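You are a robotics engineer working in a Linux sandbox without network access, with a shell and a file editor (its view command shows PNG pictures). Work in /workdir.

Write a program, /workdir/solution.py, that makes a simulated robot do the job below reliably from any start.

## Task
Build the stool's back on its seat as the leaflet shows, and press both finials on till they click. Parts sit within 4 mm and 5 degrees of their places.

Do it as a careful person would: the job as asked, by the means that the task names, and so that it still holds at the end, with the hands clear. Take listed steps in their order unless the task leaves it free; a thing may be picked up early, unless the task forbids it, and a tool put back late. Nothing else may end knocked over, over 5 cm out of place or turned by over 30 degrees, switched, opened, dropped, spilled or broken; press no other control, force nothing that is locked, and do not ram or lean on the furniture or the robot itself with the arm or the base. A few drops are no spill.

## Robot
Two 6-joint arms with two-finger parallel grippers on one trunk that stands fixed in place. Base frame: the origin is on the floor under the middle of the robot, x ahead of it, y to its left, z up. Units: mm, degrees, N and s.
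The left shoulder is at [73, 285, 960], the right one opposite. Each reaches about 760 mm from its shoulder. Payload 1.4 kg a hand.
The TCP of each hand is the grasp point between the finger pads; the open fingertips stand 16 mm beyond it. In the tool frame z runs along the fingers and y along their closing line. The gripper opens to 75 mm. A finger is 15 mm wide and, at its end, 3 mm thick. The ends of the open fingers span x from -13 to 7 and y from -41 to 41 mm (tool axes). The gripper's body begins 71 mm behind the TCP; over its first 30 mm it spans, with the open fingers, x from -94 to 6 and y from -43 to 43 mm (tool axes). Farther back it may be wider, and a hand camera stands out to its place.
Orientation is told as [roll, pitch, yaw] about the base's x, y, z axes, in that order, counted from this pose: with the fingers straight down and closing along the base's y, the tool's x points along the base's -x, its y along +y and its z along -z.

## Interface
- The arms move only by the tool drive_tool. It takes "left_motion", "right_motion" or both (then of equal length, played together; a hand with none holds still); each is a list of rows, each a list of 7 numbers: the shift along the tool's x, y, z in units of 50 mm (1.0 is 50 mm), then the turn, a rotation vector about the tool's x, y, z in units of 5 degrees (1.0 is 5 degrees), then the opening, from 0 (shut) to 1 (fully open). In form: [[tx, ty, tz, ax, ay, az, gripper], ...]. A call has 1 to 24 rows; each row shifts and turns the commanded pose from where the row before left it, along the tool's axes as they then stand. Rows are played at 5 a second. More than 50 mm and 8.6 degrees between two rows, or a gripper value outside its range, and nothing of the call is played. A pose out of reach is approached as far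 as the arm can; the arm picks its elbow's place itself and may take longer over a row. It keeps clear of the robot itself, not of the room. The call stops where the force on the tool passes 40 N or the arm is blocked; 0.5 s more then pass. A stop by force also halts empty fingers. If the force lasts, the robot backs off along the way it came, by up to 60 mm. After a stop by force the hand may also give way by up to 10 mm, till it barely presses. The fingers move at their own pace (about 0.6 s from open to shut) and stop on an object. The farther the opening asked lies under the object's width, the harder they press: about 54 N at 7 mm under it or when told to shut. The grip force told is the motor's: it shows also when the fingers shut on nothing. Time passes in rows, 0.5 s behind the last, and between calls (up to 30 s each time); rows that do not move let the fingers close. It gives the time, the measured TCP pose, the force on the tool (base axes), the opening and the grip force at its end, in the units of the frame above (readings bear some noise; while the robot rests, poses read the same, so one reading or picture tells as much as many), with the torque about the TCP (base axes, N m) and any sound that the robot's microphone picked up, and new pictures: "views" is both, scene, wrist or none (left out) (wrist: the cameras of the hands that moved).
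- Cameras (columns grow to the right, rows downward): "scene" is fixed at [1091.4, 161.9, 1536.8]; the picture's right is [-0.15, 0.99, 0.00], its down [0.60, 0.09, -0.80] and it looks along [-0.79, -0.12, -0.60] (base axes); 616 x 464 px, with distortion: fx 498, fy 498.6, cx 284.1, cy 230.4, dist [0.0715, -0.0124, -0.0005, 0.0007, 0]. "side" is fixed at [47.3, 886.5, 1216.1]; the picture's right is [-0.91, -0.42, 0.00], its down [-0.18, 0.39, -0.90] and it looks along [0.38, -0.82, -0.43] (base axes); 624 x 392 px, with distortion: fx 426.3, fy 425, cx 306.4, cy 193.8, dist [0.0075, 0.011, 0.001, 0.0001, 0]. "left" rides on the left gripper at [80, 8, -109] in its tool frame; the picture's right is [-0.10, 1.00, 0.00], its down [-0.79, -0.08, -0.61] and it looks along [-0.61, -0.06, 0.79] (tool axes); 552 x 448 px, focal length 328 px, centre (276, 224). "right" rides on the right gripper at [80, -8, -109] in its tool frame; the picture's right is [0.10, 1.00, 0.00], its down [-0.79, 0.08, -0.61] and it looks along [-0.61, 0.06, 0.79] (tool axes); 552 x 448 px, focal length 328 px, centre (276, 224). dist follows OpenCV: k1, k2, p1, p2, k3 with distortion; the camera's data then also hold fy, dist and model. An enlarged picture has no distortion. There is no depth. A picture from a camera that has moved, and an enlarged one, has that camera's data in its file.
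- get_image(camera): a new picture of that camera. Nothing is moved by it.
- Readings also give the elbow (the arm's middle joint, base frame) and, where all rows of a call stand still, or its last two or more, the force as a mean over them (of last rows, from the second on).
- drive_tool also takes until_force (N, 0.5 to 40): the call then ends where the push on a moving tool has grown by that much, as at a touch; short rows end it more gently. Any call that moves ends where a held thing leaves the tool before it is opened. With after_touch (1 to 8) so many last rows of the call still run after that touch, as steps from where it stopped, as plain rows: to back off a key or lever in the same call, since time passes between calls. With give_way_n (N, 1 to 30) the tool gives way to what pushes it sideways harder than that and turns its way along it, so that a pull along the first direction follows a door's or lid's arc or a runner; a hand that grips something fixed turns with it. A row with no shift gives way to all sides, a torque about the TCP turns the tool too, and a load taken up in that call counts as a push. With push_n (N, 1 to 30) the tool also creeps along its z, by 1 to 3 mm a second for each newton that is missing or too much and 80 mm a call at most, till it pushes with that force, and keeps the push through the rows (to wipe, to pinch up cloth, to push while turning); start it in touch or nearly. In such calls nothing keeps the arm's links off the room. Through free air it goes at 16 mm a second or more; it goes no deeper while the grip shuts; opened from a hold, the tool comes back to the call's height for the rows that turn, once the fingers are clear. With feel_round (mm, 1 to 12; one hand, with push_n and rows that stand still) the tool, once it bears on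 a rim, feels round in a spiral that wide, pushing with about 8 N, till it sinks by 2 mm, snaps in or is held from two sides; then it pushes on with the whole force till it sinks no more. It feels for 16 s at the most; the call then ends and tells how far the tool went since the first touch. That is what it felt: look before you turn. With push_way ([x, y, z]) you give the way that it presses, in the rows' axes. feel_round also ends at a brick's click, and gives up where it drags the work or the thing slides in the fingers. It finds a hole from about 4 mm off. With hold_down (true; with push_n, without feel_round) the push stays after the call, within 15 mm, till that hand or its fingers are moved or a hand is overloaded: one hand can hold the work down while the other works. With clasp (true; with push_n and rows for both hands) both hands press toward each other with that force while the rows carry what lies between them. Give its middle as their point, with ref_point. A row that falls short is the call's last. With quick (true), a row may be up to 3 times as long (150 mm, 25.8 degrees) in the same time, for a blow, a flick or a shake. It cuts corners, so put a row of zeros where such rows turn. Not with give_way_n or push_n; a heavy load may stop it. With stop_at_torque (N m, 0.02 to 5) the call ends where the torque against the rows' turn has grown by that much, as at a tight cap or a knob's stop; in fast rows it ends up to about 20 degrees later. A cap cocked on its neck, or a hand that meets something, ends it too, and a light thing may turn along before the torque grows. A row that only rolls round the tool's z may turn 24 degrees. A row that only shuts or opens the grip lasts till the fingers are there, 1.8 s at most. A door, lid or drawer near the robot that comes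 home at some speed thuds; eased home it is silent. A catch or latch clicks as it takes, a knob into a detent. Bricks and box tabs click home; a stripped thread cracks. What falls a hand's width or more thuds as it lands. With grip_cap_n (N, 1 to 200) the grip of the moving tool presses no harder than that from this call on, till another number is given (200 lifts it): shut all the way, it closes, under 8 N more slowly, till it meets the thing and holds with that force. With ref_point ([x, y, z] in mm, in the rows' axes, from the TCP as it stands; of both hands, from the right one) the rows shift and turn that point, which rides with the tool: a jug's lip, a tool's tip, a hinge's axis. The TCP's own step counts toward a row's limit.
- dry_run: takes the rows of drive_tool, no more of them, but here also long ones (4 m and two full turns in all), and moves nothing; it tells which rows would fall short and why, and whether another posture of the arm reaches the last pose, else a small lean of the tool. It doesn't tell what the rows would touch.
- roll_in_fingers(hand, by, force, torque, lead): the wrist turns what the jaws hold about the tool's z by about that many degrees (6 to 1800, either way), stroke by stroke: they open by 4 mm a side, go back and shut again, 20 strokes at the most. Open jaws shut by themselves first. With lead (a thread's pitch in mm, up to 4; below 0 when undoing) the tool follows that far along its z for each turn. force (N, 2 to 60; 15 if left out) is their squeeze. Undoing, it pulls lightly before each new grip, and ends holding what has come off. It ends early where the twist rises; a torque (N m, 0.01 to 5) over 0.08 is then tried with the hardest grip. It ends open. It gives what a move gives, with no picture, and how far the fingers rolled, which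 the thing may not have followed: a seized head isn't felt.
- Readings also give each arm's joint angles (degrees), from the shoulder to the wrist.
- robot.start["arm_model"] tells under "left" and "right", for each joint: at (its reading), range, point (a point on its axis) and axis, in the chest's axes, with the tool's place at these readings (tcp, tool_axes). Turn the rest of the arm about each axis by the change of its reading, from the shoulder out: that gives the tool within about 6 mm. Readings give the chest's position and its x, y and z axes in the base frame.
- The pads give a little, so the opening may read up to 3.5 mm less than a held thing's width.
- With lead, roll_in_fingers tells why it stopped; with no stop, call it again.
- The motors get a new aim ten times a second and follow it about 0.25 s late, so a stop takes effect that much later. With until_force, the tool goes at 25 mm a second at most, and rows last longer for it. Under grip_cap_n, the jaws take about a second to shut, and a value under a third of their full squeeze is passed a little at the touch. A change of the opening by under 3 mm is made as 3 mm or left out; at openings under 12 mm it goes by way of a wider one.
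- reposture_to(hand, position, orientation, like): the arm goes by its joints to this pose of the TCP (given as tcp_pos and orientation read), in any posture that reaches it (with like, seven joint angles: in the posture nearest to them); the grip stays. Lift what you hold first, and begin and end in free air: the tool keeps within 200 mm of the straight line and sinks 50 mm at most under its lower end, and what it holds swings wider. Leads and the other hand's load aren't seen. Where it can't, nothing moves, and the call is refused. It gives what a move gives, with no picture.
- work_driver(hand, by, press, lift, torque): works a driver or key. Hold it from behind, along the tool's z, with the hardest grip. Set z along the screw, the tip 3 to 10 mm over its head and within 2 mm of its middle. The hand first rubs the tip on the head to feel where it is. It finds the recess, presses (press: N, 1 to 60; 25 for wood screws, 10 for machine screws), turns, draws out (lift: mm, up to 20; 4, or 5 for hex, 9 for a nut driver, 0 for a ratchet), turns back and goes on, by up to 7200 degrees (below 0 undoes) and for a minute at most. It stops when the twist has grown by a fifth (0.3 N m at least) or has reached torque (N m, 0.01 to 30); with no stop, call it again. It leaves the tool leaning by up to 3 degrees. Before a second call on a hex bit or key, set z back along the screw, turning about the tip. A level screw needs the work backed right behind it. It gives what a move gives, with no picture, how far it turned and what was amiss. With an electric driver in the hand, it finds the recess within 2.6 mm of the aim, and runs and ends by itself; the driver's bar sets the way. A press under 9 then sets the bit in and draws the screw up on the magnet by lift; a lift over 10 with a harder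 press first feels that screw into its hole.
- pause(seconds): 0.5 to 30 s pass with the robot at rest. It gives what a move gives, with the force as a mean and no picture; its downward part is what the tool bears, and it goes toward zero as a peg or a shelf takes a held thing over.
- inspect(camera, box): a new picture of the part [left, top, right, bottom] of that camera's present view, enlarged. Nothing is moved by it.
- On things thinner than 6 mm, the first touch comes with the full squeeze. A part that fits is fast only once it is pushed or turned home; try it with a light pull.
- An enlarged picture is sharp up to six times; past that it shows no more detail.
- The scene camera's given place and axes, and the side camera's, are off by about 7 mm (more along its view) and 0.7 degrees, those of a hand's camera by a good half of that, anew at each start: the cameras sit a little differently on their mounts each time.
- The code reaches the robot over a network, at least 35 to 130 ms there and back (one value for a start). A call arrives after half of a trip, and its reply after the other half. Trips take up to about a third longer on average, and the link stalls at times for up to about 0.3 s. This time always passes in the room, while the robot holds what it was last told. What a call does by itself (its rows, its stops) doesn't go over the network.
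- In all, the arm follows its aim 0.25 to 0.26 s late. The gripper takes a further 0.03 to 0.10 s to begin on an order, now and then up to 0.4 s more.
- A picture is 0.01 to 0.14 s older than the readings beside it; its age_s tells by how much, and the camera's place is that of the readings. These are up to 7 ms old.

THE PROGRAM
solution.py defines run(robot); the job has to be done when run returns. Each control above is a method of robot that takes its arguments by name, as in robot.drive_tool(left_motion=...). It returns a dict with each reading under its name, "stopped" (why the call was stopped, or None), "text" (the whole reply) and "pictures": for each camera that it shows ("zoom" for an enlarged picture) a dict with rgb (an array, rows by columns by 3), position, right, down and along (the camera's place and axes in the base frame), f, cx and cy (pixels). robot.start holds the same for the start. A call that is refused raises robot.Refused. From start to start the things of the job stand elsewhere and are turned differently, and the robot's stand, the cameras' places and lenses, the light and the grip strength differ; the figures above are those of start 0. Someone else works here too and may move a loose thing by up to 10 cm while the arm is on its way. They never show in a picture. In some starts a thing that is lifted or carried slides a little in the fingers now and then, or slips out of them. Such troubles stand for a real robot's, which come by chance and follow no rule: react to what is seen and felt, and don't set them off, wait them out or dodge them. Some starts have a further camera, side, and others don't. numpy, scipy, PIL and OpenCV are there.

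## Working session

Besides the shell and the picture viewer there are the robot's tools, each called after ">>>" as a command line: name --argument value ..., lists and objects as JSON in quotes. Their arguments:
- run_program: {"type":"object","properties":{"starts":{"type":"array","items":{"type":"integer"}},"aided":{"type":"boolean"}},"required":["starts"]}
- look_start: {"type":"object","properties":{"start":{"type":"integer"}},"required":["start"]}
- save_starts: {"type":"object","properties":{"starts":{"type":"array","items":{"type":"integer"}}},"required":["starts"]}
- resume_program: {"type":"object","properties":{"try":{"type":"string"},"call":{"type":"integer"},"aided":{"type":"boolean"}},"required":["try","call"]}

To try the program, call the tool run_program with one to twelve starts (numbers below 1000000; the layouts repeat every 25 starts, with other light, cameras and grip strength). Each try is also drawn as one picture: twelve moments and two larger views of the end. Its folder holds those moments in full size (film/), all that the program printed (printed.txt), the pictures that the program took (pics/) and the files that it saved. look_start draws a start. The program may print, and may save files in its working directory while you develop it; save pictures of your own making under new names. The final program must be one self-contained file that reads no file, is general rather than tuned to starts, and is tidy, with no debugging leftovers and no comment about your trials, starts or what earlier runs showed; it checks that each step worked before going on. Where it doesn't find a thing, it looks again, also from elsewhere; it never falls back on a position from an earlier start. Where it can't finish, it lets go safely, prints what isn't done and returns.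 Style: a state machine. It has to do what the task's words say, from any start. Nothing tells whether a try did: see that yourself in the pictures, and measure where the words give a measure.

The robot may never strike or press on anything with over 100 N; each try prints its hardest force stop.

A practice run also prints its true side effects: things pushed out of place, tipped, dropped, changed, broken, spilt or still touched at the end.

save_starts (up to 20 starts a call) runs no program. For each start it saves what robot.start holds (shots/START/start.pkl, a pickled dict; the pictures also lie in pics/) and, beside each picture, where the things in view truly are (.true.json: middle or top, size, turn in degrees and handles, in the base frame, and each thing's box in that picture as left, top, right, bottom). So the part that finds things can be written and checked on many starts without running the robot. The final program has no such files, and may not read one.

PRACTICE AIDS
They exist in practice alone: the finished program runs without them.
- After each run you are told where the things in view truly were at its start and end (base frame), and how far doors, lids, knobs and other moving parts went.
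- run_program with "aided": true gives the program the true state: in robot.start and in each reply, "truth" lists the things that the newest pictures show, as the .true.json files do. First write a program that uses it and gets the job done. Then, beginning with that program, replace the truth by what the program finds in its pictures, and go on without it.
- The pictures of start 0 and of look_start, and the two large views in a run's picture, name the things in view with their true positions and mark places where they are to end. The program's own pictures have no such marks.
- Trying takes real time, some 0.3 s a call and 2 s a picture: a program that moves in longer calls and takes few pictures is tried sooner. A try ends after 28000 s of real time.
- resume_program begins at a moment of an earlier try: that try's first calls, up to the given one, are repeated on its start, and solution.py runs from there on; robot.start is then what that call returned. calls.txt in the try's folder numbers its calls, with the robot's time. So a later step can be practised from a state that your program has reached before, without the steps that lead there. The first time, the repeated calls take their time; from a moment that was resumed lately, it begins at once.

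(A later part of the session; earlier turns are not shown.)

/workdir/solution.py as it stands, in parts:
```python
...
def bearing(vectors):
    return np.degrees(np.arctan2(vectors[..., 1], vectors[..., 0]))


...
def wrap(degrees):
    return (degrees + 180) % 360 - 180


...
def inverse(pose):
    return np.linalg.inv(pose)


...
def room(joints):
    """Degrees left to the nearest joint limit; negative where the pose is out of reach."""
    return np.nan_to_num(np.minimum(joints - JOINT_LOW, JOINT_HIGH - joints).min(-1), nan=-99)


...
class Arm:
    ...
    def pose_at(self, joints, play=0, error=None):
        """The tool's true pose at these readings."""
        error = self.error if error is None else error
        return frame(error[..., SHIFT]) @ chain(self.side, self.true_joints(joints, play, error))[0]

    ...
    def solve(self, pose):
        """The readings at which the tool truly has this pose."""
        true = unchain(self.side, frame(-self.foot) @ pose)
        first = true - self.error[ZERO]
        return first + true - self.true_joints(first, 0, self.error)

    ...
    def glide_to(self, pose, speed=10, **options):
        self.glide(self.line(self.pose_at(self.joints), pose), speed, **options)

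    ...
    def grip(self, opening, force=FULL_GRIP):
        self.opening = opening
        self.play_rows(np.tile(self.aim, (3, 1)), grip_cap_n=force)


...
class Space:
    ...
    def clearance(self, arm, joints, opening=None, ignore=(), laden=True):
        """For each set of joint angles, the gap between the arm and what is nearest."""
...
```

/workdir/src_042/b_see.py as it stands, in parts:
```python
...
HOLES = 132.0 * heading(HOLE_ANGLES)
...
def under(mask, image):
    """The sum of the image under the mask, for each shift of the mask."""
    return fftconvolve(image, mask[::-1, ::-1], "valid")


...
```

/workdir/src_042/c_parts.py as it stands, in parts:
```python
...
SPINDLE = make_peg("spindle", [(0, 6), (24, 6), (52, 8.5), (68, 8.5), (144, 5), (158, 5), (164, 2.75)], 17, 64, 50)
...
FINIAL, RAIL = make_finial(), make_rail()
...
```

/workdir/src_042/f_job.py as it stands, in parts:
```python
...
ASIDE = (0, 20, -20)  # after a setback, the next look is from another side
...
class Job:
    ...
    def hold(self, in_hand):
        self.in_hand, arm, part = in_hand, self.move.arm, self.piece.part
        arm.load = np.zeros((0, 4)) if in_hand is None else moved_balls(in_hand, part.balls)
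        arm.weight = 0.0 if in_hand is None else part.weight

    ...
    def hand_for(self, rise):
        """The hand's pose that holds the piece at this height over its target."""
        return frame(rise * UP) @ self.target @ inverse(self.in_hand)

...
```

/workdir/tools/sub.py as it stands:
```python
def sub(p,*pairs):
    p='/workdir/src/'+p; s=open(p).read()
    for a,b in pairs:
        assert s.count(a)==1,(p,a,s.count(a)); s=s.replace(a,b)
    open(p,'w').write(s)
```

```bash
cd /workdir && cat src/f_job.py
```

```text
# ----------------------------------------------------------------------------------- state machine

SEARCH_SPOTS = [(x, y) for x in (-100, 70, 230) for y in (-450, -220, 0, 330) if x < 200 or y < 100]
SEARCH_TURNS = (0, 35, -35, 15)
SEARCH_ROUND = len(SEARCH_SPOTS) + 1
ASIDE = (0, 20, -20)  # after a setback, the next look is from another side
AWKWARD = 60.0        # the cost of a move that leaves no room for error
CLICK = "snap"


class Job:
    """Each state is a method that returns the next state; a Trouble leads to recover."""

    def __init__(self, robot):
        self.bench = Bench(robot)
        self.space, self.planner = self.bench.space, Planner(self.bench.space)
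        self.views, self.loose, self.placed = [], [], {}
        self.piece_count, self.rack_places, self.early = 0, [], []
        self.piece = self.move = self.in_hand = self.target = None
        self.lost_at, self.searches = ARC_MIDDLE, Counter()
        self.setbacks, self.anchor = 0, self.find_seat  # the anchor is the state at which work begins anew

    def run(self, state):
        while state is not None:
            try:
                state = state()
            except (Trouble, self.bench.robot.Refused) as trouble:
                print(trouble)
                self.setbacks += 1
                state = self.recover if self.setbacks < 12 else self.give_up

    # ---- what is known

    @property
    def open_goals(self):
        """The goals that may be worked on now: the next one, or both finials."""
        goals = [goal for goal in GOALS if goal not in self.placed]
        return goals if goals and goals[0].part is FINIAL else goals[:1]

    @property
    def missing(self):
        """The kind of part to search for, if any: one that is needed now, or that was not searched for yet."""
        known = Counter(piece.part for piece in self.loose)
        for part, count in Counter(goal.part for goal in GOALS if goal not in self.placed).items():
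            needed = part is self.open_goals[0].part and not known[part]
            if known[part] < count and (needed or self.searches[part] < SEARCH_ROUND):
                return part
        return None

    def note(self, piece, pose):
        piece.pose, piece.surveyed = pose, False
        self.space.things[piece.name] = moved_balls(pose, piece.part.balls)

    def add(self, part, pose):
        self.piece_count += 1
        piece = Piece(f"{part.name} no. {self.piece_count}", part, pose)
        self.loose.append(piece)
        self.note(piece, pose)
        return piece

    def forget(self, piece):
        self.loose.remove(piece)
        self.space.things.pop(piece.name, None)
        if not piece.guessed:
            self.lost_at, self.searches[piece.part] = at(piece.pose, piece.part.middle), 0

    def book(self, piece, goal):
        self.space.things.pop(piece.name, None)
        piece.name = goal.name
        self.note(piece, goal.pose)
        self.loose.remove(piece)
        self.placed[goal], self.setbacks = piece, 0

    def is_new(self, part, pose, ignore=None):
        """Whether no known piece is in this place."""
        others = [balls for name, balls in self.space.things.items() if name != ignore]
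        return np.median(ball_distance(apply(pose, part.balls[:, :3]), others)) > 4

    def find_new(self, part, views, low, high, ignore=None):
        """Poses between two corners in which the views show such a part that is not known yet, with their quality."""
        found = find_lying(part, views, low, high)
        if part in (SPINDLE, POST):  # in one view alone, a standing peg may look like a lying one
            found = [settle(part, views, pose, 10) for pose, _ in found] if len(views) > 1 else found
            found += [settle(part, views, pose, 10) for pose in self.rack_places + [goal.pose for goal in PEG_GOALS]
                      if (low < place(pose)[:2]).all() and (place(pose)[:2] < high).all()
                      and self.is_new(part, pose, ignore) and share_shown(part, views[0], pose) > 0.5]
        return [pair for pair in found if self.is_new(part, pair[0], ignore)]

    def is_far(self, piece):
        """Whether the piece lies at the limit of reach, and may still be drawn nearer."""
        reach = min(norm((at(piece.pose, piece.part.middle) - arm.foot)[:2]) for arm in self.bench.arms)
        return piece.part.turned and lean(piece.pose) > 35 and reach > 660 and piece.draws < 4 + 2 * self.setbacks

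    # ---- states: getting to know the bench

    def find_seat(self):
        self.views, self.anchor = [self.bench.find_seat()], self.learn
        return self.learn

    def learn(self):
        for arm in self.bench.arms:
            if not arm.learnt:
                self.bench.park(self.bench.other(arm))
                self.views += self.bench.learn_arm(arm)
        self.anchor = self.survey
        return self.survey

    def survey(self):
        for part, pose in self.bench.survey(self.views):
            peg = self.add(part, pose)
            peg.fresh = peg.surveyed = True
            self.rack_places.append(pose)
        for part, count, views in ((RAIL, 1, self.views[-7:]), (FINIAL, 2, self.views)):
            for pose, _ in find_lying(part, views, *WORK_AREA):
                if count and self.is_new(part, pose):
                    self.add(part, pose)
                    count -= 1
        del self.space.boxes["unseen left"], self.space.boxes["unseen right"]
        self.views, self.anchor = [], self.choose
        self.early = [piece for piece in self.loose if piece.part is FINIAL and self.planner.gets_shut_in(piece)]
        return self.choose

    def choose(self):
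        """Picks the next piece and its move."""
        if not self.open_goals:
            return self.finish
        if self.missing:
            return self.search
        self.early = [piece for piece in self.early if piece in self.loose]
        goals = FINIAL_GOALS if self.early else self.open_goals
        pieces = self.early[:1] or [piece for piece in self.loose if piece.part is goals[0].part]
        pieces = [piece for piece in pieces if not piece.racked][:1] or pieces
        fresh = [piece for piece in pieces if piece.fresh]
        if not fresh:
            self.piece = pieces[0]
            return self.look
        if goals[0].part is not FINIAL and goals[0].holds(fresh[0].pose):
            self.book(fresh[0], goals[0])
            return self.choose
        self.move = self.planner.plan(fresh, goals)
        if (self.move is None or self.move.cost > AWKWARD) and self.is_far(fresh[0]):
            self.piece = fresh[0]
            return self.draw_near
        if self.move is None:
            self.early = []
            for piece in pieces:
                piece.fresh = False
            self.loose.append(self.loose.pop(self.loose.index(pieces[0])))
            raise Trouble(f"no way was found to move a {goals[0].part.name}")
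        self.piece = self.move.piece
        return self.take

    def look(self):
        """Looks closely at a loose piece, which may have been moved."""
        piece, part = self.piece, self.piece.part
        middle, points = at(piece.pose, part.middle), apply(piece.pose, part.balls[:, :3] + 6 * UP)
        elevation, distance, turn = {FINIAL: (58, 250, 30), RAIL: (58, 420, 20)}.get(part, (52, 330, 25))
        turns = np.add([-turn, turn], ASIDE[self.setbacks % 3])
        views = [self.bench.look_down(middle, turn, elevation, distance, see=points, ignore=[piece.name])
                 for turn in turns]
        views = [view for view in views if view]
        pose, quality = settle(part, views, piece.pose) if views else (piece.pose, 0)
        if views and quality < CERTAIN:
            others = self.find_new(part, views, middle[:2] - 170, middle[:2] + 170, piece.name)
            pose, quality = max([(pose, quality)] + others, key=lambda pair: pair[1])
        if quality < SURE:
            self.forget(piece)
            if piece.guessed:
                return self.choose
            raise Trouble(f"the {part.name} is not where it was")
        piece.fresh, piece.guessed = norm(at(pose, part.middle) - middle) < 45, False
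        self.note(piece, pose)
        return self.choose

    def search(self):
        """Looks over the bench for a missing piece, place by place, and from another side each time."""
        part = self.missing
        rounds, number = divmod(self.searches[part], SEARCH_ROUND)
        if rounds == len(SEARCH_TURNS):
            print(f"a {part.name} was not found")
            return self.give_up
        self.searches[part] += 1
        spots = [self.lost_at[:2]] + sorted(SEARCH_SPOTS, key=lambda spot: norm(spot - self.lost_at[:2]))
        view = self.bench.look_down(np.r_[spots[number], TABLE], SEARCH_TURNS[rounds], 62, 430)
        found = self.find_new(part, [view], *WORK_AREA) if view else []
        found = [pair for pair in found if pair[1] > (SURE + CERTAIN) / 2]
        if not found:
            return self.choose
        self.piece = self.add(part, max(found, key=lambda pair: pair[1])[0])
        self.piece.guessed = True
        return self.look

    # ---- the piece in the hand

    def hold(self, in_hand):
        self.in_hand, arm, part = in_hand, self.move.arm, self.piece.part
        arm.load = np.zeros((0, 4)) if in_hand is None else moved_balls(in_hand, part.balls)
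        arm.weight = 0.0 if in_hand is None else part.weight

    @property
    def held_pose(self):
        return self.move.arm.pose_at(self.move.arm.joints) @ self.in_hand

    @property
    def height(self):
        """How far the held piece is above its target."""
        return (at(self.held_pose, self.piece.part.middle) - at(self.target, self.piece.part.middle))[2]

    def hand_for(self, rise):
        """The hand's pose that holds the piece at this height over its target."""
        return frame(rise * UP) @ self.target @ inverse(self.in_hand)

    def carry(self, poses, rise):
        """Takes the held piece to rise above the first of these poses at which the hand can put it down."""
        arm = self.move.arm
        for pose in poses:
            cost, hand = self.planner.rate(arm, self.piece, [pose], inverse(self.in_hand)[None], rise)
            if np.isfinite(cost[0, 0]):
                self.target = hand[0, 0] @ self.in_hand
                return self.bench.travel(arm, self.hand_for(rise))
        raise Trouble(f"the {self.piece.part.name} cannot be put there as it is held")

    def stops(self):
        """Poses in which to put the held piece down: as planned, as it rests best, and tilted as it is held."""
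        part = self.piece.part
        as_held = frame(axes=self.held_pose[:3, :3]) @ frame(-part.middle)
        balls = moved_balls(as_held, part.balls)
        poses = [] if self.move.stop is None else [self.move.stop]
        for lying in (part.lying, frame((balls[:, 3] - balls[:, 2]).max() * UP) @ as_held):
            stops, costs = self.planner.stops(self.piece, lying)
            poses += list(stops[np.argsort(costs)])
        return poses

    def measure(self, doubt):
        """Finds how the held piece sits in the hand; it may have slid."""
        arm, part = self.move.arm, self.piece.part
        if arm.empty:
            raise Trouble(f"the {part.name} has slipped out")
        views, about = self.both_views(self.held_pose), frame(place(arm.pose)) @ spun(bearing(arm.pose[:3, 1]) - 90)
        spread = np.array([1.5, 1.2, 1.5, 0.5, 3 if part is FINIAL else 1, 0 if part.turned else 0.6])
        pose, quality = fit(part.leading, views, self.held_pose, spread * [doubt, 1, doubt, 1.5, doubt, 1.5], about)
        if quality < (SURE + CERTAIN) / 2 or doubt > 1:
            slid = fit(part.leading, views, self.held_pose, spread * [6, 1.5, 6, 3, 8, 3], about, 28)
            pose, quality = slid if slid[1] > quality + 0.03 else (pose, quality)
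        if quality < (SURE if part is FINIAL else PLAIN):
            raise Trouble(f"the held {part.name} is not seen")
        self.hold(inverse(arm.pose_at(arm.joints)) @ pose)
        joints = arm.solve(self.hand_for(0))
        if room(joints) < 2 or self.space.clearance(arm, joints, ignore=["left", "right"], laden=False) < -2:
            self.move.failures += 2
            raise Trouble(f"the {part.name} has turned in the fingers")

    def let_go(self):
        arm, piece = self.move.arm, self.piece
        arm.grip(piece.part.width + SPARE)
        self.hold(None)
        self.note(piece, self.target)
        arm.back_off()

    def last_look(self):
        """Where the hand's camera sees the piece; pegs in the rack are first placed by all of them together."""
        piece, part, pose = self.piece, self.piece.part, self.piece.pose
        group = [each for each in self.loose if each.surveyed] if piece.surveyed else [piece]
        view = self.bench.picture(self.move.arm, ignore=[each.name for each in group])
        spread = {FINIAL: [5, 5, 1.5, 0, 0, 0], RAIL: [5, 5, 1.5, 0.4, 0.4, 1.5]}.get(part, [5, 5, 1.5, 0.5, 0.5, 2.5])
        if piece.racked:
            about = frame(at(pose, part.middle)) @ spun(bearing(place(pose) - place(view.camera)))
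            pose = fit(joined(group), [view], np.eye(4), [2.5, 6, 2.5, 0.3, 0.3, 0.4], about)[0] @ pose
            spread = [0.8, 0.8, 0.3, 0.4, 0.4, 0]
        pose, quality = fit(part, [view], pose, spread)
        if quality < (PLAIN if piece.racked or (part is RAIL and self.setbacks) else SURE):
            raise Trouble(f"the {part.name} is not seen in front of the hand")
        return pose

    def post_observer(self):
        """Sets the other hand's camera where it sees the piece meet its mate from the side."""
        arm, goal = self.move.arm, self.move.goal
        observer, marks = self.bench.other(arm), apply(goal.pose, goal.marks) + goal.entry * UP
        middle, observer.opening = marks.mean(0), FULL_OPENING
        behind = bearing(place(arm.pose @ arm.lens()) - middle)
        azimuth = min(behind + 75, behind - 75, key=lambda side: abs(wrap(side - bearing(observer.foot - middle))))
        azimuth += ASIDE[self.move.failures % 3]
        see = (marks[:, None] + np.outer([1, 8, 20, 35], UP)).reshape(-1, 3)
        wishes = [(middle + 40 * heading(0), bearing(observer.foot - middle), 28, 430)] if goal is RAIL_GOAL else []
        wishes += [(middle + 25 * UP, azimuth, 22, 290), (middle + 25 * UP, bearing(observer.foot - middle), 30, 330)]
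        ahead = arm.solve(np.array([self.hand_for(0), self.hand_for(0) @ frame([0, 0, -BACK_OFF])]))
        arm.ahead = ahead[room(ahead) > 0]
        try:
            if not any(self.bench.go_look(observer, *wish, above=13, see=see) for wish in wishes):
                raise Trouble("the other camera finds no place to watch from")
        finally:
            arm.ahead = ahead[:0]

    def both_views(self, pose):
        """Views of the piece near this pose by both hands, each tied to what the piece is to meet."""
        arm, piece, goal, ties = self.move.arm, self.piece, self.move.goal, self.move.ties
        marks, balls = apply(goal.pose, goal.marks) + goal.entry * UP, moved_balls(pose, piece.part.balls)
        around = np.vstack([marks - (60 if goal.mates else 20) * UP, balls[:, :3]])
        views = [self.bench.picture(arm, ignore=[piece.name]),
                 self.bench.picture(self.bench.other(arm), around, ignore=[piece.name])]
        if goal.mates:
            for view in views:
                tie_to_mates(view, goal.mates, frame(marks.mean(0)), balls)
            return views
        for view in views:
            if ties:
                view.jitter, view.correction = ties[view.arm]
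            else:
                register(view, [each.hole for each in PEG_GOALS if each not in self.placed], least=1)
            if self.in_hand is not None:
                tie_to_hole(view, goal.hole)
        if not ties:  # the hole may not be in the hand's own view yet
            tie_in_height(*views, piece.part.leading, pose)
        ties.update({view.arm: (view.jitter, view.correction) for view in views})
        return views

    # ---- states: moving a piece

    def draw_near(self):
        """Rolls a far piece toward the robot under the flat of the shut fingers, which reach farther than a grasp."""
        piece, middle = self.piece, at(self.piece.pose, self.piece.part.middle)
        arm = self.bench.nearest_first(middle)[0]
        out = unit((middle - arm.foot) * [1, 1, 0])
        arm.opening, piece.fresh, piece.draws = 0, False, piece.draws + 1
        for beyond, tilt, roll in product((30, 22, 14, 6), (62, 56, 68, 50), (90, -90)):
            spots = middle + np.outer([beyond, -12], out) + np.outer([5, 1], UP)
            start, end = hand_pose(spots, bearing(out), tilt) @ spun(roll) @ frame([5, 0, 0])
            way = arm.line(start, end)
            if room(way).min() > 12 and self.space.clearance(arm, way, 0, [piece.name, "left", "right"]).min() > 3:
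                self.bench.travel(arm, frame(LIFT * UP) @ start)
                arm.approach(frame(22 * UP) @ start, 12 * UP, 3, slack=0.7)
                arm.glide_to(start, 5)
                arm.glide_to(end, 5)
                arm.rise(LIFT)
                return self.choose
        if self.move is None:
            raise Trouble(f"the {piece.part.name} is out of reach")
        return self.take

    def take(self):
        piece, part, arm, hand = self.piece, self.piece.part, self.move.arm, self.move.hand
        arm.opening, piece.fresh = part.width + SPARE, False
        arm.shunned.append(hand)
        self.bench.travel(arm, hand @ frame([0, 0, -BACK_OFF]))
        hand = self.last_look() @ inverse(piece.pose) @ hand
        arm.glide_to(hand @ frame([0, 0, -12]), 16)
        arm.approach(hand, -12 * hand[:3, 2], 1.8, slack=0 if part is FINIAL else 0.7)
        if norm(place(arm.pose) - place(hand)) > (4.5 if part is FINIAL else 9):
            raise Trouble(f"the hand does not get to the {part.name}")
        arm.relax()
        for force, least, most in part.closings:
            arm.grip(0, force)
            if not least < arm.width < most:
                raise Trouble(f"the {part.name} was not gripped")
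        off = inverse(arm.pose_at(arm.joints)) @ hand
        self.hold(frame(place(off) * [1, 0, 1], turn_of(off) * [0, 1, 0]) @ inverse(self.move.grasp))
        del self.space.things[piece.name], arm.shunned[-1]
        for _ in range(4):
            arm.rise(LIFT)
            if self.space.gap(moved_balls(self.held_pose, part.balls)) > 5:
                break
        return self.line_up if self.move.stop is None else self.set_down

    def set_down(self):
        """Puts the piece down at a stop, to take it anew."""
        arm, piece = self.move.arm, self.piece
        self.carry(self.stops(), 30)
        for rise in (4, 1, -2):
            arm.glide_to(self.hand_for(rise), 6, grip_cap_n=6 if piece.part.turned else FULL_GRIP)
            if self.height > rise + 1.5:
                break
        arm.shift(0.5 * UP, 4)  # a strained arm would spring aside when the fingers open
        self.let_go()
        self.early = [other for other in self.early if other is not piece]
        self.loose.insert(0, self.loose.pop(self.loose.index(piece)))
        return self.choose

    def line_up(self):
        """Brings the piece over its place and lines it up with both cameras."""
        arm, goal = self.move.arm, self.move.goal
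        self.carry([goal.pose], goal.entry + 25)
        self.post_observer()
        self.move.ties.clear()
        self.measure(2.5)
        for attempt in range(8):
            marks = apply(self.in_hand, goal.marks)
            arm.approach(self.hand_for(goal.entry + 6), 18 * UP, 0.75 * goal.tolerance, marks, slack=0.7)
            if self.height > goal.entry + 15:
                break
            self.measure(1)
            misses = apply(self.held_pose, goal.marks) - apply(goal.pose, goal.marks)
            if (norm(misses[:, :2]).max() < goal.tolerance * (1 + attempt / 5) and self.height > goal.entry
                    and lean(self.held_pose) < (6 if goal.part is FINIAL else 2)):
                return self.lower
        raise Trouble(f"the {goal.name} cannot be lined up")

    def lower(self):
        """Lowers the piece into its place; the hand stays high or goes aside if it has missed."""
        arm, goal = self.move.arm, self.move.goal
        for _ in range(2):
            arm.sink(self.hand_for(0), 1.5, grip_cap_n=goal.part.light_grip)
            depth, aside = goal.entry - self.height, norm((place(arm.pose) - place(self.hand_for(0)))[:2])
            if depth > max(0.35 * goal.entry, goal.entry - 14) and aside < 0.45 * depth:
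                return self.press if goal.part is FINIAL else self.check
            if depth < 0.4 * goal.entry:
                break
            arm.glide_to(self.hand_for(self.height), 4)  # it has caught half-way
        arm.grip(0)
        arm.glide_to(self.hand_for(goal.entry + 25), 6)
        raise Trouble(f"the {goal.name} does not go in")

    def press(self):
        """Pushes the finial down, harder and harder, till it clicks."""
        arm = self.move.arm
        rest, arm.heard = arm.joints, ""
        with suppress(Trouble):
            for force in range(10, 35, 4):
                if CLICK not in arm.heard:
                    arm.lean_on(rest, force)
        with suppress(Trouble):
            arm.lean_on(rest, 0)
        if CLICK not in arm.heard:
            raise Trouble("the finial does not click")
        self.book(self.piece, self.move.goal)
        self.let_go()
        return self.choose

    def check(self):
        """Lets go and makes sure that the piece sits in its place."""
        piece, goal = self.piece, self.move.goal
        self.let_go()
        spread = [1.5, 1.5, 5, 1.5, 1.5, 0 if piece.part.turned else 0.7]
        about = frame(at(goal.pose, goal.marks.mean(0)))
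        pose, quality = fit(piece.part, self.both_views(self.target), self.target, spread, about)
        if quality < PLAIN or not goal.holds(pose):
            self.note(piece, pose)
            raise Trouble(f"the {goal.name} does not sit right")
        self.book(piece, goal)
        return self.choose

    # ---- states: setbacks and the end

    def recover(self):
        """Brings the hands into free air.

        A held piece gets two more tries, then it is put down; a lost one is searched for.
        """
        reply = self.bench.robot.pause(seconds=1.0)
        for arm in self.bench.arms:
            arm.read(reply)
            arm.relax()
        if self.in_hand is not None and self.move.arm.empty:
            self.piece.pose = self.held_pose
            self.forget(self.piece)
            self.hold(None)
        if self.in_hand is not None:
            self.move.failures += 1
            self.move.arm.grip(0)
            if self.space.clearance(self.move.arm, self.move.arm.joints) < 15:
                with suppress(Trouble):
                    self.move.arm.rise(LIFT)
            return self.line_up if self.move.stop is None and self.move.failures < 3 else self.set_down
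        for arm in self.bench.arms:
            if self.space.clearance(arm, arm.joints) < 15 or arm.opening == 0:
                arm.grip(max(arm.opening, min(arm.width + SPARE, FULL_OPENING)))
                with suppress(Trouble):
                    arm.back_off()
        return self.anchor

    def give_up(self):
        print("not done:", ", ".join(goal.name for goal in GOALS if goal not in self.placed))
        if self.in_hand is not None:
            with suppress(Trouble, self.bench.robot.Refused):
                self.set_down()
        if self.in_hand is not None:
            self.target = self.held_pose
            with suppress(Trouble, self.bench.robot.Refused):
                balls = moved_balls(self.target, self.piece.part.balls)
                self.move.arm.shift((self.space.ground(balls[:, :3]) + balls[:, 3] - balls[:, 2]).max() * UP, 6)
            with suppress(Trouble, self.bench.robot.Refused):
                self.let_go()
        return self.finish

    def finish(self):
        for arm in self.bench.arms:
            with suppress(Trouble, self.bench.robot.Refused):
                self.bench.park(arm)
        return None


def run(robot):
    job = Job(robot)
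    job.run(job.find_seat)
```

```bash
cd /workdir && grep -n "HOLE_ANGLES" src/*.py && grep -n "def tie_to_hole" -A24 src/c_parts.py && grep -n "class Goal" -B2 -A48 src/c_parts.py && grep -n "def go_look" -A36 src/d_bench.py && grep -n "def sink" -A22 src/a_arm.py && grep -n "def lean_on" -A14 src/a_arm.py
```

```text
src/b_see.py:5:HOLE_ANGLES = (np.arange(8) - 3.5) * 19.571
src/b_see.py:6:HOLES = 132.0 * heading(HOLE_ANGLES)
```

```bash
cd /workdir && grep -n "def tie_to_hole" -A26 src/*.py | cut -d- -f3- ; grep -n "class Goal" -A60 src/*.py | cut -d- -f3-; grep -n "def go_look" -A40 src/*.py | cut -d- -f3-; sed -n 1,16p src/b_see.py; grep -n "def sink" -A20 src/*.py | cut -d- -f3-; grep -n "def lean_on" -A14 src/*.py | cut -d- -f3-; grep -n "def wrap" -A3 src/*.py; grep -n "def heading" -A4 src/*.py; grep -n "def bearing" -A4 src/*.py
```

```text
src/b_see.py:217:def tie_to_hole(view, hole):
    """Corrects a view by one hole, whose far side a peg may hide, if it shows that hole."""
    cut, bore = Cutout(view, HOLES[hole], 44, 28, 0.25), BORES[hole]
    shown = view.frames(cut.points)
    if shown.mean() < 0.33:
        return
    black, wood = np.percentile(cut.red[shown], [0.7, 30])
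    dark = np.clip((0.35 * wood + 0.65 * black - cut.red) / (0.3 * (wood - black) + 1) + 0.5, 0, 1) * shown
    disc = cut.shape(ring(0, bore + CHAMFER)) * cut.shape(ring(-CHAMFER, bore))
    near_side = disc * (1 - cut.shape(ring(2, bore + CHAMFER), ring(30, bore + CHAMFER)))
    match = under(disc / disc.sum(), dark) - under(near_side / near_side.sum(), shown - dark) / 2
    match -= 0.002 * norm(cut.shifts) ** 2
    if match.max() > 0.25 and black < 0.5 * wood:
        view.correction = frame(-cut.shifts[match > match.max() - 0.02].mean(0)) @ view.correction


def find_arc(view):
    """The shift and turn of the arc of holes in a view whose frame is still a guess, or None."""
    discs = view.dark_discs((-260, -380), (420, 380), step=1.0)
    best = 0, None
    for yaw in range(-40, 41, 4):
        pattern = apply(spun(yaw), HOLES)
        for shift in (discs[:, None] - pattern).reshape(-1, 3):
            misses = norm((pattern + shift)[:, None] - discs).min(1)
            best = max(best, (np.exp(-(misses / 20) ** 2).sum() - abs(yaw) / 60, frame(shift) @ spun(yaw)),
                       key=lambda pair: pair[0])
    return best[1] if best[0] > 5.5 else None

src/dbg.py:133:def tie_to_hole(view,hole):
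    c=view.correction; px=view.pixels(HOLES[[hole]])[0]; _tie(view,hole); print('   tie',view.arm.name[0],'px',px.round(),'by',place(view.correction)-place(c),'total',place(view.correction))
src/e_plan.py:9:class Goal:
    """A place in the finished back.

    Its part first meets the others at entry above it; the points marks must be in line by then. The mates
    are shapes that stand in place before it, each with the doubt about its pose.
    """

    def __init__(self, name, part, origin, entry, tolerance=1.2, marks=((0, 0, 0),), mates=(), hole=None):
        self.name, self.part, self.pose, self.hole = name, part, frame(origin), hole
        self.entry, self.tolerance, self.marks, self.mates = entry, tolerance, np.array(marks, float), mates

    def holds(self, pose):
        """Whether a part with this pose sits in this place."""
        misses = apply(pose, self.marks) - apply(self.pose, self.marks)
        return norm(misses[:, :2]).max() < 9 and -8 < misses[:, 2].mean() < 3.8 and lean(pose) < 4.5


POST_HOLES = {"left": 7, "right": 0}
PEG_GOALS = [Goal(f"spindle {hole}", SPINDLE, HOLES[hole] - 20 * UP, 20, hole=hole) for hole in range(6, 0, -1)]
PEG_GOALS += [Goal(f"{side} post", POST, HOLES[hole] - 20 * UP, 20, hole=hole) for side, hole in POST_HOLES.items()]
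ALL_PEGS = joined(PEG_GOALS)
RAIL_GOAL = Goal("rail", RAIL, 130 * UP, 44, 2.2, HOLES[[0, 7]], [(ALL_PEGS, [2, 2, 1.5, 0.25, 0.25, 0.4])])
FINIAL_GOALS = [Goal(f"{side} finial", FINIAL, HOLES[hole] + 162 * UP, 12,
                     mates=[(ALL_PEGS, [2, 2, 0.8, 0.25, 0.25, 0.4]),
                            (joined([Goal("pin", PIN, HOLES[hole] + 160 * UP, 0)]), [1.5, 1.5, 0.5, 0, 0, 0])])
                for side, hole in POST_HOLES.items()]
GOALS = [*PEG_GOALS, RAIL_GOAL, *FINIAL_GOALS]
BUILT_BACK = {goal.name: moved_balls(goal.pose, goal.part.balls) for goal in GOALS if goal.part is not FINIAL}


class Piece:
    """One of the parts on the bench, where it was last seen."""

    def __init__(self, name, part, pose):
        self.name, self.part, self.pose = name, part, pose
        self.fresh = False     # whether it has been seen closely since the last move
        self.guessed = False   # whether only a search has shown it so far
        self.surveyed = False  # whether its pose stems from the views of the whole rack
        self.draws = 0         # how often it has been drawn nearer

    @property
    def racked(self):
        return self.part in (SPINDLE, POST) and lean(self.pose) < 35 and norm(place(self.pose)) > 170


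class Move:
    """One carry: an arm takes a piece with the hand at a pose and brings it to a stop or, with none, to the goal."""

    def __init__(self, cost, piece, goal, arm, hand, grasp, stop):
        self.cost, self.piece, self.goal, self.arm, self.stop = cost, piece, goal, arm, stop
        self.hand, self.grasp, self.failures = hand, grasp, 0
        self.ties = {}  # for each arm, how its last view of the goal had to be corrected


class Planner:
    """Chooses arms and grasps, and stops at which a part is put down and taken anew."""

    STOP_COST = 14.0

    def __init__(self, space):
        self.space = space
src/d_bench.py:64:    def go_look(self, arm, target, azimuth, elevation, distance, roll=0.0, above=16.0, see=None, ignore=()):
        """Brings the camera near the wanted place, where it is free and sees the points see; False if it cannot."""
        changes = CHANCE.normal(size=(400, 5)) * np.linspace(0, 1.8, 400)[:, None]
        wanted = np.array([azimuth, elevation, distance, roll, above])
        azimuth, elevation, distance, roll, above = (wanted + changes * [14, 7, 0.12 * distance, 12, 2.0]).T
        elevation = np.radians(np.minimum(elevation, 86))[:, None]
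        eyes = target + distance[:, None] * (np.cos(elevation) * heading(azimuth) + np.sin(elevation) * UP)
        joints = arm.solve(eye_pose(eyes, target, roll, above) @ inverse(arm.lens()))
        good = np.flatnonzero((room(joints) > 7) & (joints[:, 2] > 32))  # a stretched arm is unsteady
        good = good[self.space.clearance(arm, joints[good]) > 25][:150]
        costs = (changes[good] ** 2).sum(1)
        if see is not None and len(good):
            costs -= 60 * self.space.in_sight(eyes[good], see, [self.other(arm).screen()], ignore).mean(1)
        for goal in joints[good[np.argsort(costs)][:3]]:
            try:
                waypoints = self.space.route(arm, goal)
            except Trouble:
                continue
            arm.sweep(waypoints)
            return True
        return False

    def look_down(self, target, turn=0.0, elevation=60, distance=330, **options):
        """A view of a point by the nearer arm that can take one, from that arm's side turned by turn; or None."""
        for arm, scale in product(self.nearest_first(target), (1, 1.35)):
            other = self.other(arm)
            if norm((place(other.pose) - target)[:2]) < 260:
                self.park(other)
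            arm.opening, azimuth = FULL_OPENING, bearing(arm.foot - target) + arm.side * turn
            if self.go_look(arm, target, azimuth, elevation, scale * distance, **options):
                return self.picture(arm, ignore=options.get("ignore", ()))
        return None

    def find_seat(self):
        """Finds the arc of holes and makes it the frame of all places."""
        arm = self.left
        for target in [(70, 0, 0), (70, 140, 0), (70, -140, 0), (200, 0, 0), (-30, 0, 0)]:
            if not self.go_look(arm, np.array(target, float), 170, 53, 420):
                continue
            view = self.picture(arm)
            arc = find_arc(view)


# ---------------------------------------------------------------------------------------- pictures

HOLE_ANGLES = (np.arange(8) - 3.5) * 19.571
HOLES = 132.0 * heading(HOLE_ANGLES)
HOLE_RADII = np.array([9.0] + [6.3] * 6 + [9.0])
BORES, CHAMFER = np.array([8.3] + [6.3] * 6 + [8.3]), 0.9
HOLE_SHADOWS = HOLES - 0.6 * UP   # the dark disc of a hole lies a little under its rim
FOCAL, PICTURE = 328.5, np.array([552, 448])
HUES = {"pale": (32, 62, 80, 88), "glossy": (32, 62, 95, 110),  # hues at which a tint's likeness rises and fades
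        "brown": (22, 31, 52, 64), "red": (-20, -10, 25, 32)}


def eye_pose(eye, target, roll, above):
    """A hand camera's pose that shows the target in the part of the picture that the fingers leave free."""
src/a_arm.py:436:    def sink(self, pose, force, **options):
        """Lowers the hand to a pose against a drag that grows to force; unforeseen, that would bend it off its line."""
        path = self.line(self.pose_at(self.joints), pose, 3)
        self.glide(path + np.outer(np.linspace(-0.35, 1, len(path)).clip(0), self.bend(path[-1], force)), 5, **options)

    def lean_on(self, rest, force):
        """Pushes down with force on what the hand touches at the joint angles rest."""
        bend = self.bend(rest, force)
        self.play_rows(self.rows_to(rest + bend + self.drag(bend), 6))

    def grip(self, opening, force=FULL_GRIP):
        self.opening = opening
        self.play_rows(np.tile(self.aim, (3, 1)), grip_cap_n=force)


# ------------------------------------------------------------------------------------ free space

def box(low, high, rounding=0.0):
    """An upright box between two corners, with rounded upright edges."""
    return np.array(low, np.float32), np.array(high, np.float32), rounding


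src/dbg.py:63:def sink(s,pose,force,**o):
    _sink(s,pose,force,**o); print('   sink: tcp off',place(s.pose_at(s.joints))-place(pose),'turn',turn_of(s.pose_at(s.joints)@inverse(pose)),'F',s.force,'w',s.width)
Arm.sink=sink
_let_go=Job.let_go
def let_go(s):
    a=s.move.arm; print('   release: off',at(s.held_pose,s.piece.part.middle)-at(s.target,s.piece.part.middle),ori(s.held_pose),'F',a.force,'w',a.width); _let_go(s)
Job.let_go=let_go
_grip=Arm.grip
def grip(s,opening,force=200):
    _grip(s,opening,force)
    if not opening: print('   grip',force,'w',s.width,'F',s.force)
Arm.grip=grip
Arm.force=property(lambda s:np.array(s.reply.get(s.name+'_mean force',s.reply[s.name+'_force'])))
Arm.weight=0; Arm.ahead=np.zeros((0,6)); Arm.shunned=[]; Arm.touching=False; Piece.guessed=False; Piece.draws=0; Piece.surveyed=False; Arm.heard=''; Arm.learnt=True; Move.failures=0; Move.ties={}
def named(): return {**{p.name:p for p in (SPINDLE,POST,RAIL,FINIAL)},**{'g '+g.name:g for g in GOALS}}
def dump(job):
    ids={id(v):k for k,v in named().items()}; ids[id(job.bench.robot)]='robot'
    anchor=job.anchor; job.anchor=anchor.__name__
    class P(pickle.Pickler):
        def persistent_id(s,o):
            if isinstance(o,type) and globals().get(o.__name__) is o and o.__module__==Job.__module__: return 'class '+o.__name__
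src/a_arm.py:441:    def lean_on(self, rest, force):
        """Pushes down with force on what the hand touches at the joint angles rest."""
        bend = self.bend(rest, force)
        self.play_rows(self.rows_to(rest + bend + self.drag(bend), 6))

    def grip(self, opening, force=FULL_GRIP):
        self.opening = opening
        self.play_rows(np.tile(self.aim, (3, 1)), grip_cap_n=force)


# ------------------------------------------------------------------------------------ free space

def box(low, high, rounding=0.0):
    """An upright box between two corners, with rounded upright edges."""
    return np.array(low, np.float32), np.array(high, np.float32), rounding

src/dbg.py:59:def lean_on(s,rest,force):
    _lean_on(s,rest,force); print('   lean',force,'tcp',place(s.pose_at(s.joints))-place(s.pose_at(rest)),'turn',turn_of(s.pose_at(s.joints)@inverse(s.pose_at(rest))),'F',s.force,'w',s.width)
Arm.lean_on=lean_on
_sink=Arm.sink
def sink(s,pose,force,**o):
    _sink(s,pose,force,**o); print('   sink: tcp off',place(s.pose_at(s.joints))-place(pose),'turn',turn_of(s.pose_at(s.joints)@inverse(pose)),'F',s.force,'w',s.width)
Arm.sink=sink
_let_go=Job.let_go
def let_go(s):
    a=s.move.arm; print('   release: off',at(s.held_pose,s.piece.part.middle)-at(s.target,s.piece.part.middle),ori(s.held_pose),'F',a.force,'w',a.width); _let_go(s)
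Job.let_go=let_go
_grip=Arm.grip
def grip(s,opening,force=200):
    _grip(s,opening,force)
    if not opening: print('   grip',force,'w',s.width,'F',s.force)
src/a_arm.py:52:def wrap(degrees):
src/a_arm.py-53-    return (degrees + 180) % 360 - 180
src/a_arm.py-54-
src/a_arm.py-55-
src/a_arm.py:39:def heading(degrees):
src/a_arm.py-40-    angle = np.radians(degrees)
src/a_arm.py-41-    return np.stack([np.cos(angle), np.sin(angle), 0 * angle], -1)
src/a_arm.py-42-
src/a_arm.py-43-
src/a_arm.py:44:def bearing(vectors):
src/a_arm.py-45-    return np.degrees(np.arctan2(vectors[..., 1], vectors[..., 0]))
src/a_arm.py-46-
src/a_arm.py-47-
src/a_arm.py-48-def ring(height, radius, angles=range(0, 360, 20)):
```

```bash
cd /workdir && PYTHONPATH=tools python - <<'EOF'
from sub import sub
sub('f_job.py',
("""        azimuth += ASIDE[self.move.failures % 3]
        see =""",
"""        azimuth += ASIDE[self.move.failures % 3]
        if goal.part is SPINDLE:  # a spindle that stands right behind the held one could be taken for it
            off_row = wrap(azimuth - bearing(HOLES[goal.hole] - HOLES[goal.hole + 1]))
            azimuth += np.copysign(max(abs(off_row), 35), off_row) - off_row
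        see ="""),
("""        self.hold(inverse(arm.pose_at(arm.joints)) @ pose)
        joints = arm.solve(self.hand_for(0))
        if room(joints) < 2 or self.space.clearance(arm, joints, ignore=["left", "right"], laden=False) < -2:
            self.move.failures += 2
""",
"""        before = self.in_hand
        self.hold(inverse(arm.pose_at(arm.joints)) @ pose)
        joints = arm.solve(self.hand_for(0))
        if room(joints) < 2 or self.space.clearance(arm, joints, ignore=["left", "right"], laden=False) < -2:
            if self.move.failures:
                self.move.failures += 2
            else:  # one look may mislead; the next, from another side, decides
                self.hold(before)
"""),
("""            arm.glide_to(self.hand_for(self.height), 4)  # it has caught half-way
        arm.grip(0)
""",
"""            arm.glide_to(self.hand_for(self.height), 4)  # it has caught half-way
        if goal.part is FINIAL and self.setbacks > 5:  # the rail may have risen over the pin
            return self.press
        arm.grip(0)
"""))
sub('b_see.py',("under(near_side / near_side.sum(), shown - dark)","under(near_side / max(near_side.sum(), 1e-6), shown - dark)"))
EOF
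cat src/[a-y]_*.py > solution.py && awk 'length>120' solution.py && python -m py_compile solution.py && diff tmp/final_042.py solution.py; grep -n "light_grip" src/c_parts.py; grep -n "def under" -A6 src/b_see.py; cp solution.py tmp/final_043.py; cp -r src src_043
```

```text
813c813
<     match = under(disc / disc.sum(), dark) - under(near_side / near_side.sum(), shown - dark) / 2
---
>     match = under(disc / disc.sum(), dark) - under(near_side / max(near_side.sum(), 1e-6), shown - dark) / 2
1847a1848
>         before = self.in_hand
1851c1852,1855
<             self.move.failures += 2
---
>             if self.move.failures:
>                 self.move.failures += 2
>             else:  # one look may mislead; the next, from another side, decides
>                 self.hold(before)
1883a1888,1890
>         if goal.part is SPINDLE:  # a spindle that stands right behind the held one could be taken for it
>             off_row = wrap(azimuth - bearing(HOLES[goal.hole] - HOLES[goal.hole + 1]))
>             azimuth += np.copysign(max(abs(off_row), 35), off_row) - off_row
2008a2016,2017
>         if goal.part is FINIAL and self.setbacks > 5:  # the rail may have risen over the pin
>             return self.press
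13:        self.light_grip = FULL_GRIP           # the grip in which it is lowered into place
89:    part.width, part.light_grip, part.closings = width, 4, [(FULL_GRIP, width - 5.5, width + 3)]
138:def under(mask, image):
139-    """The sum of the image under the mask, for each shift of the mask."""
140-    return fftconvolve(image, mask[::-1, ::-1], "valid")
141-
142-
143-# ------------------------------------------------------------------------------------- calibration
144-
```

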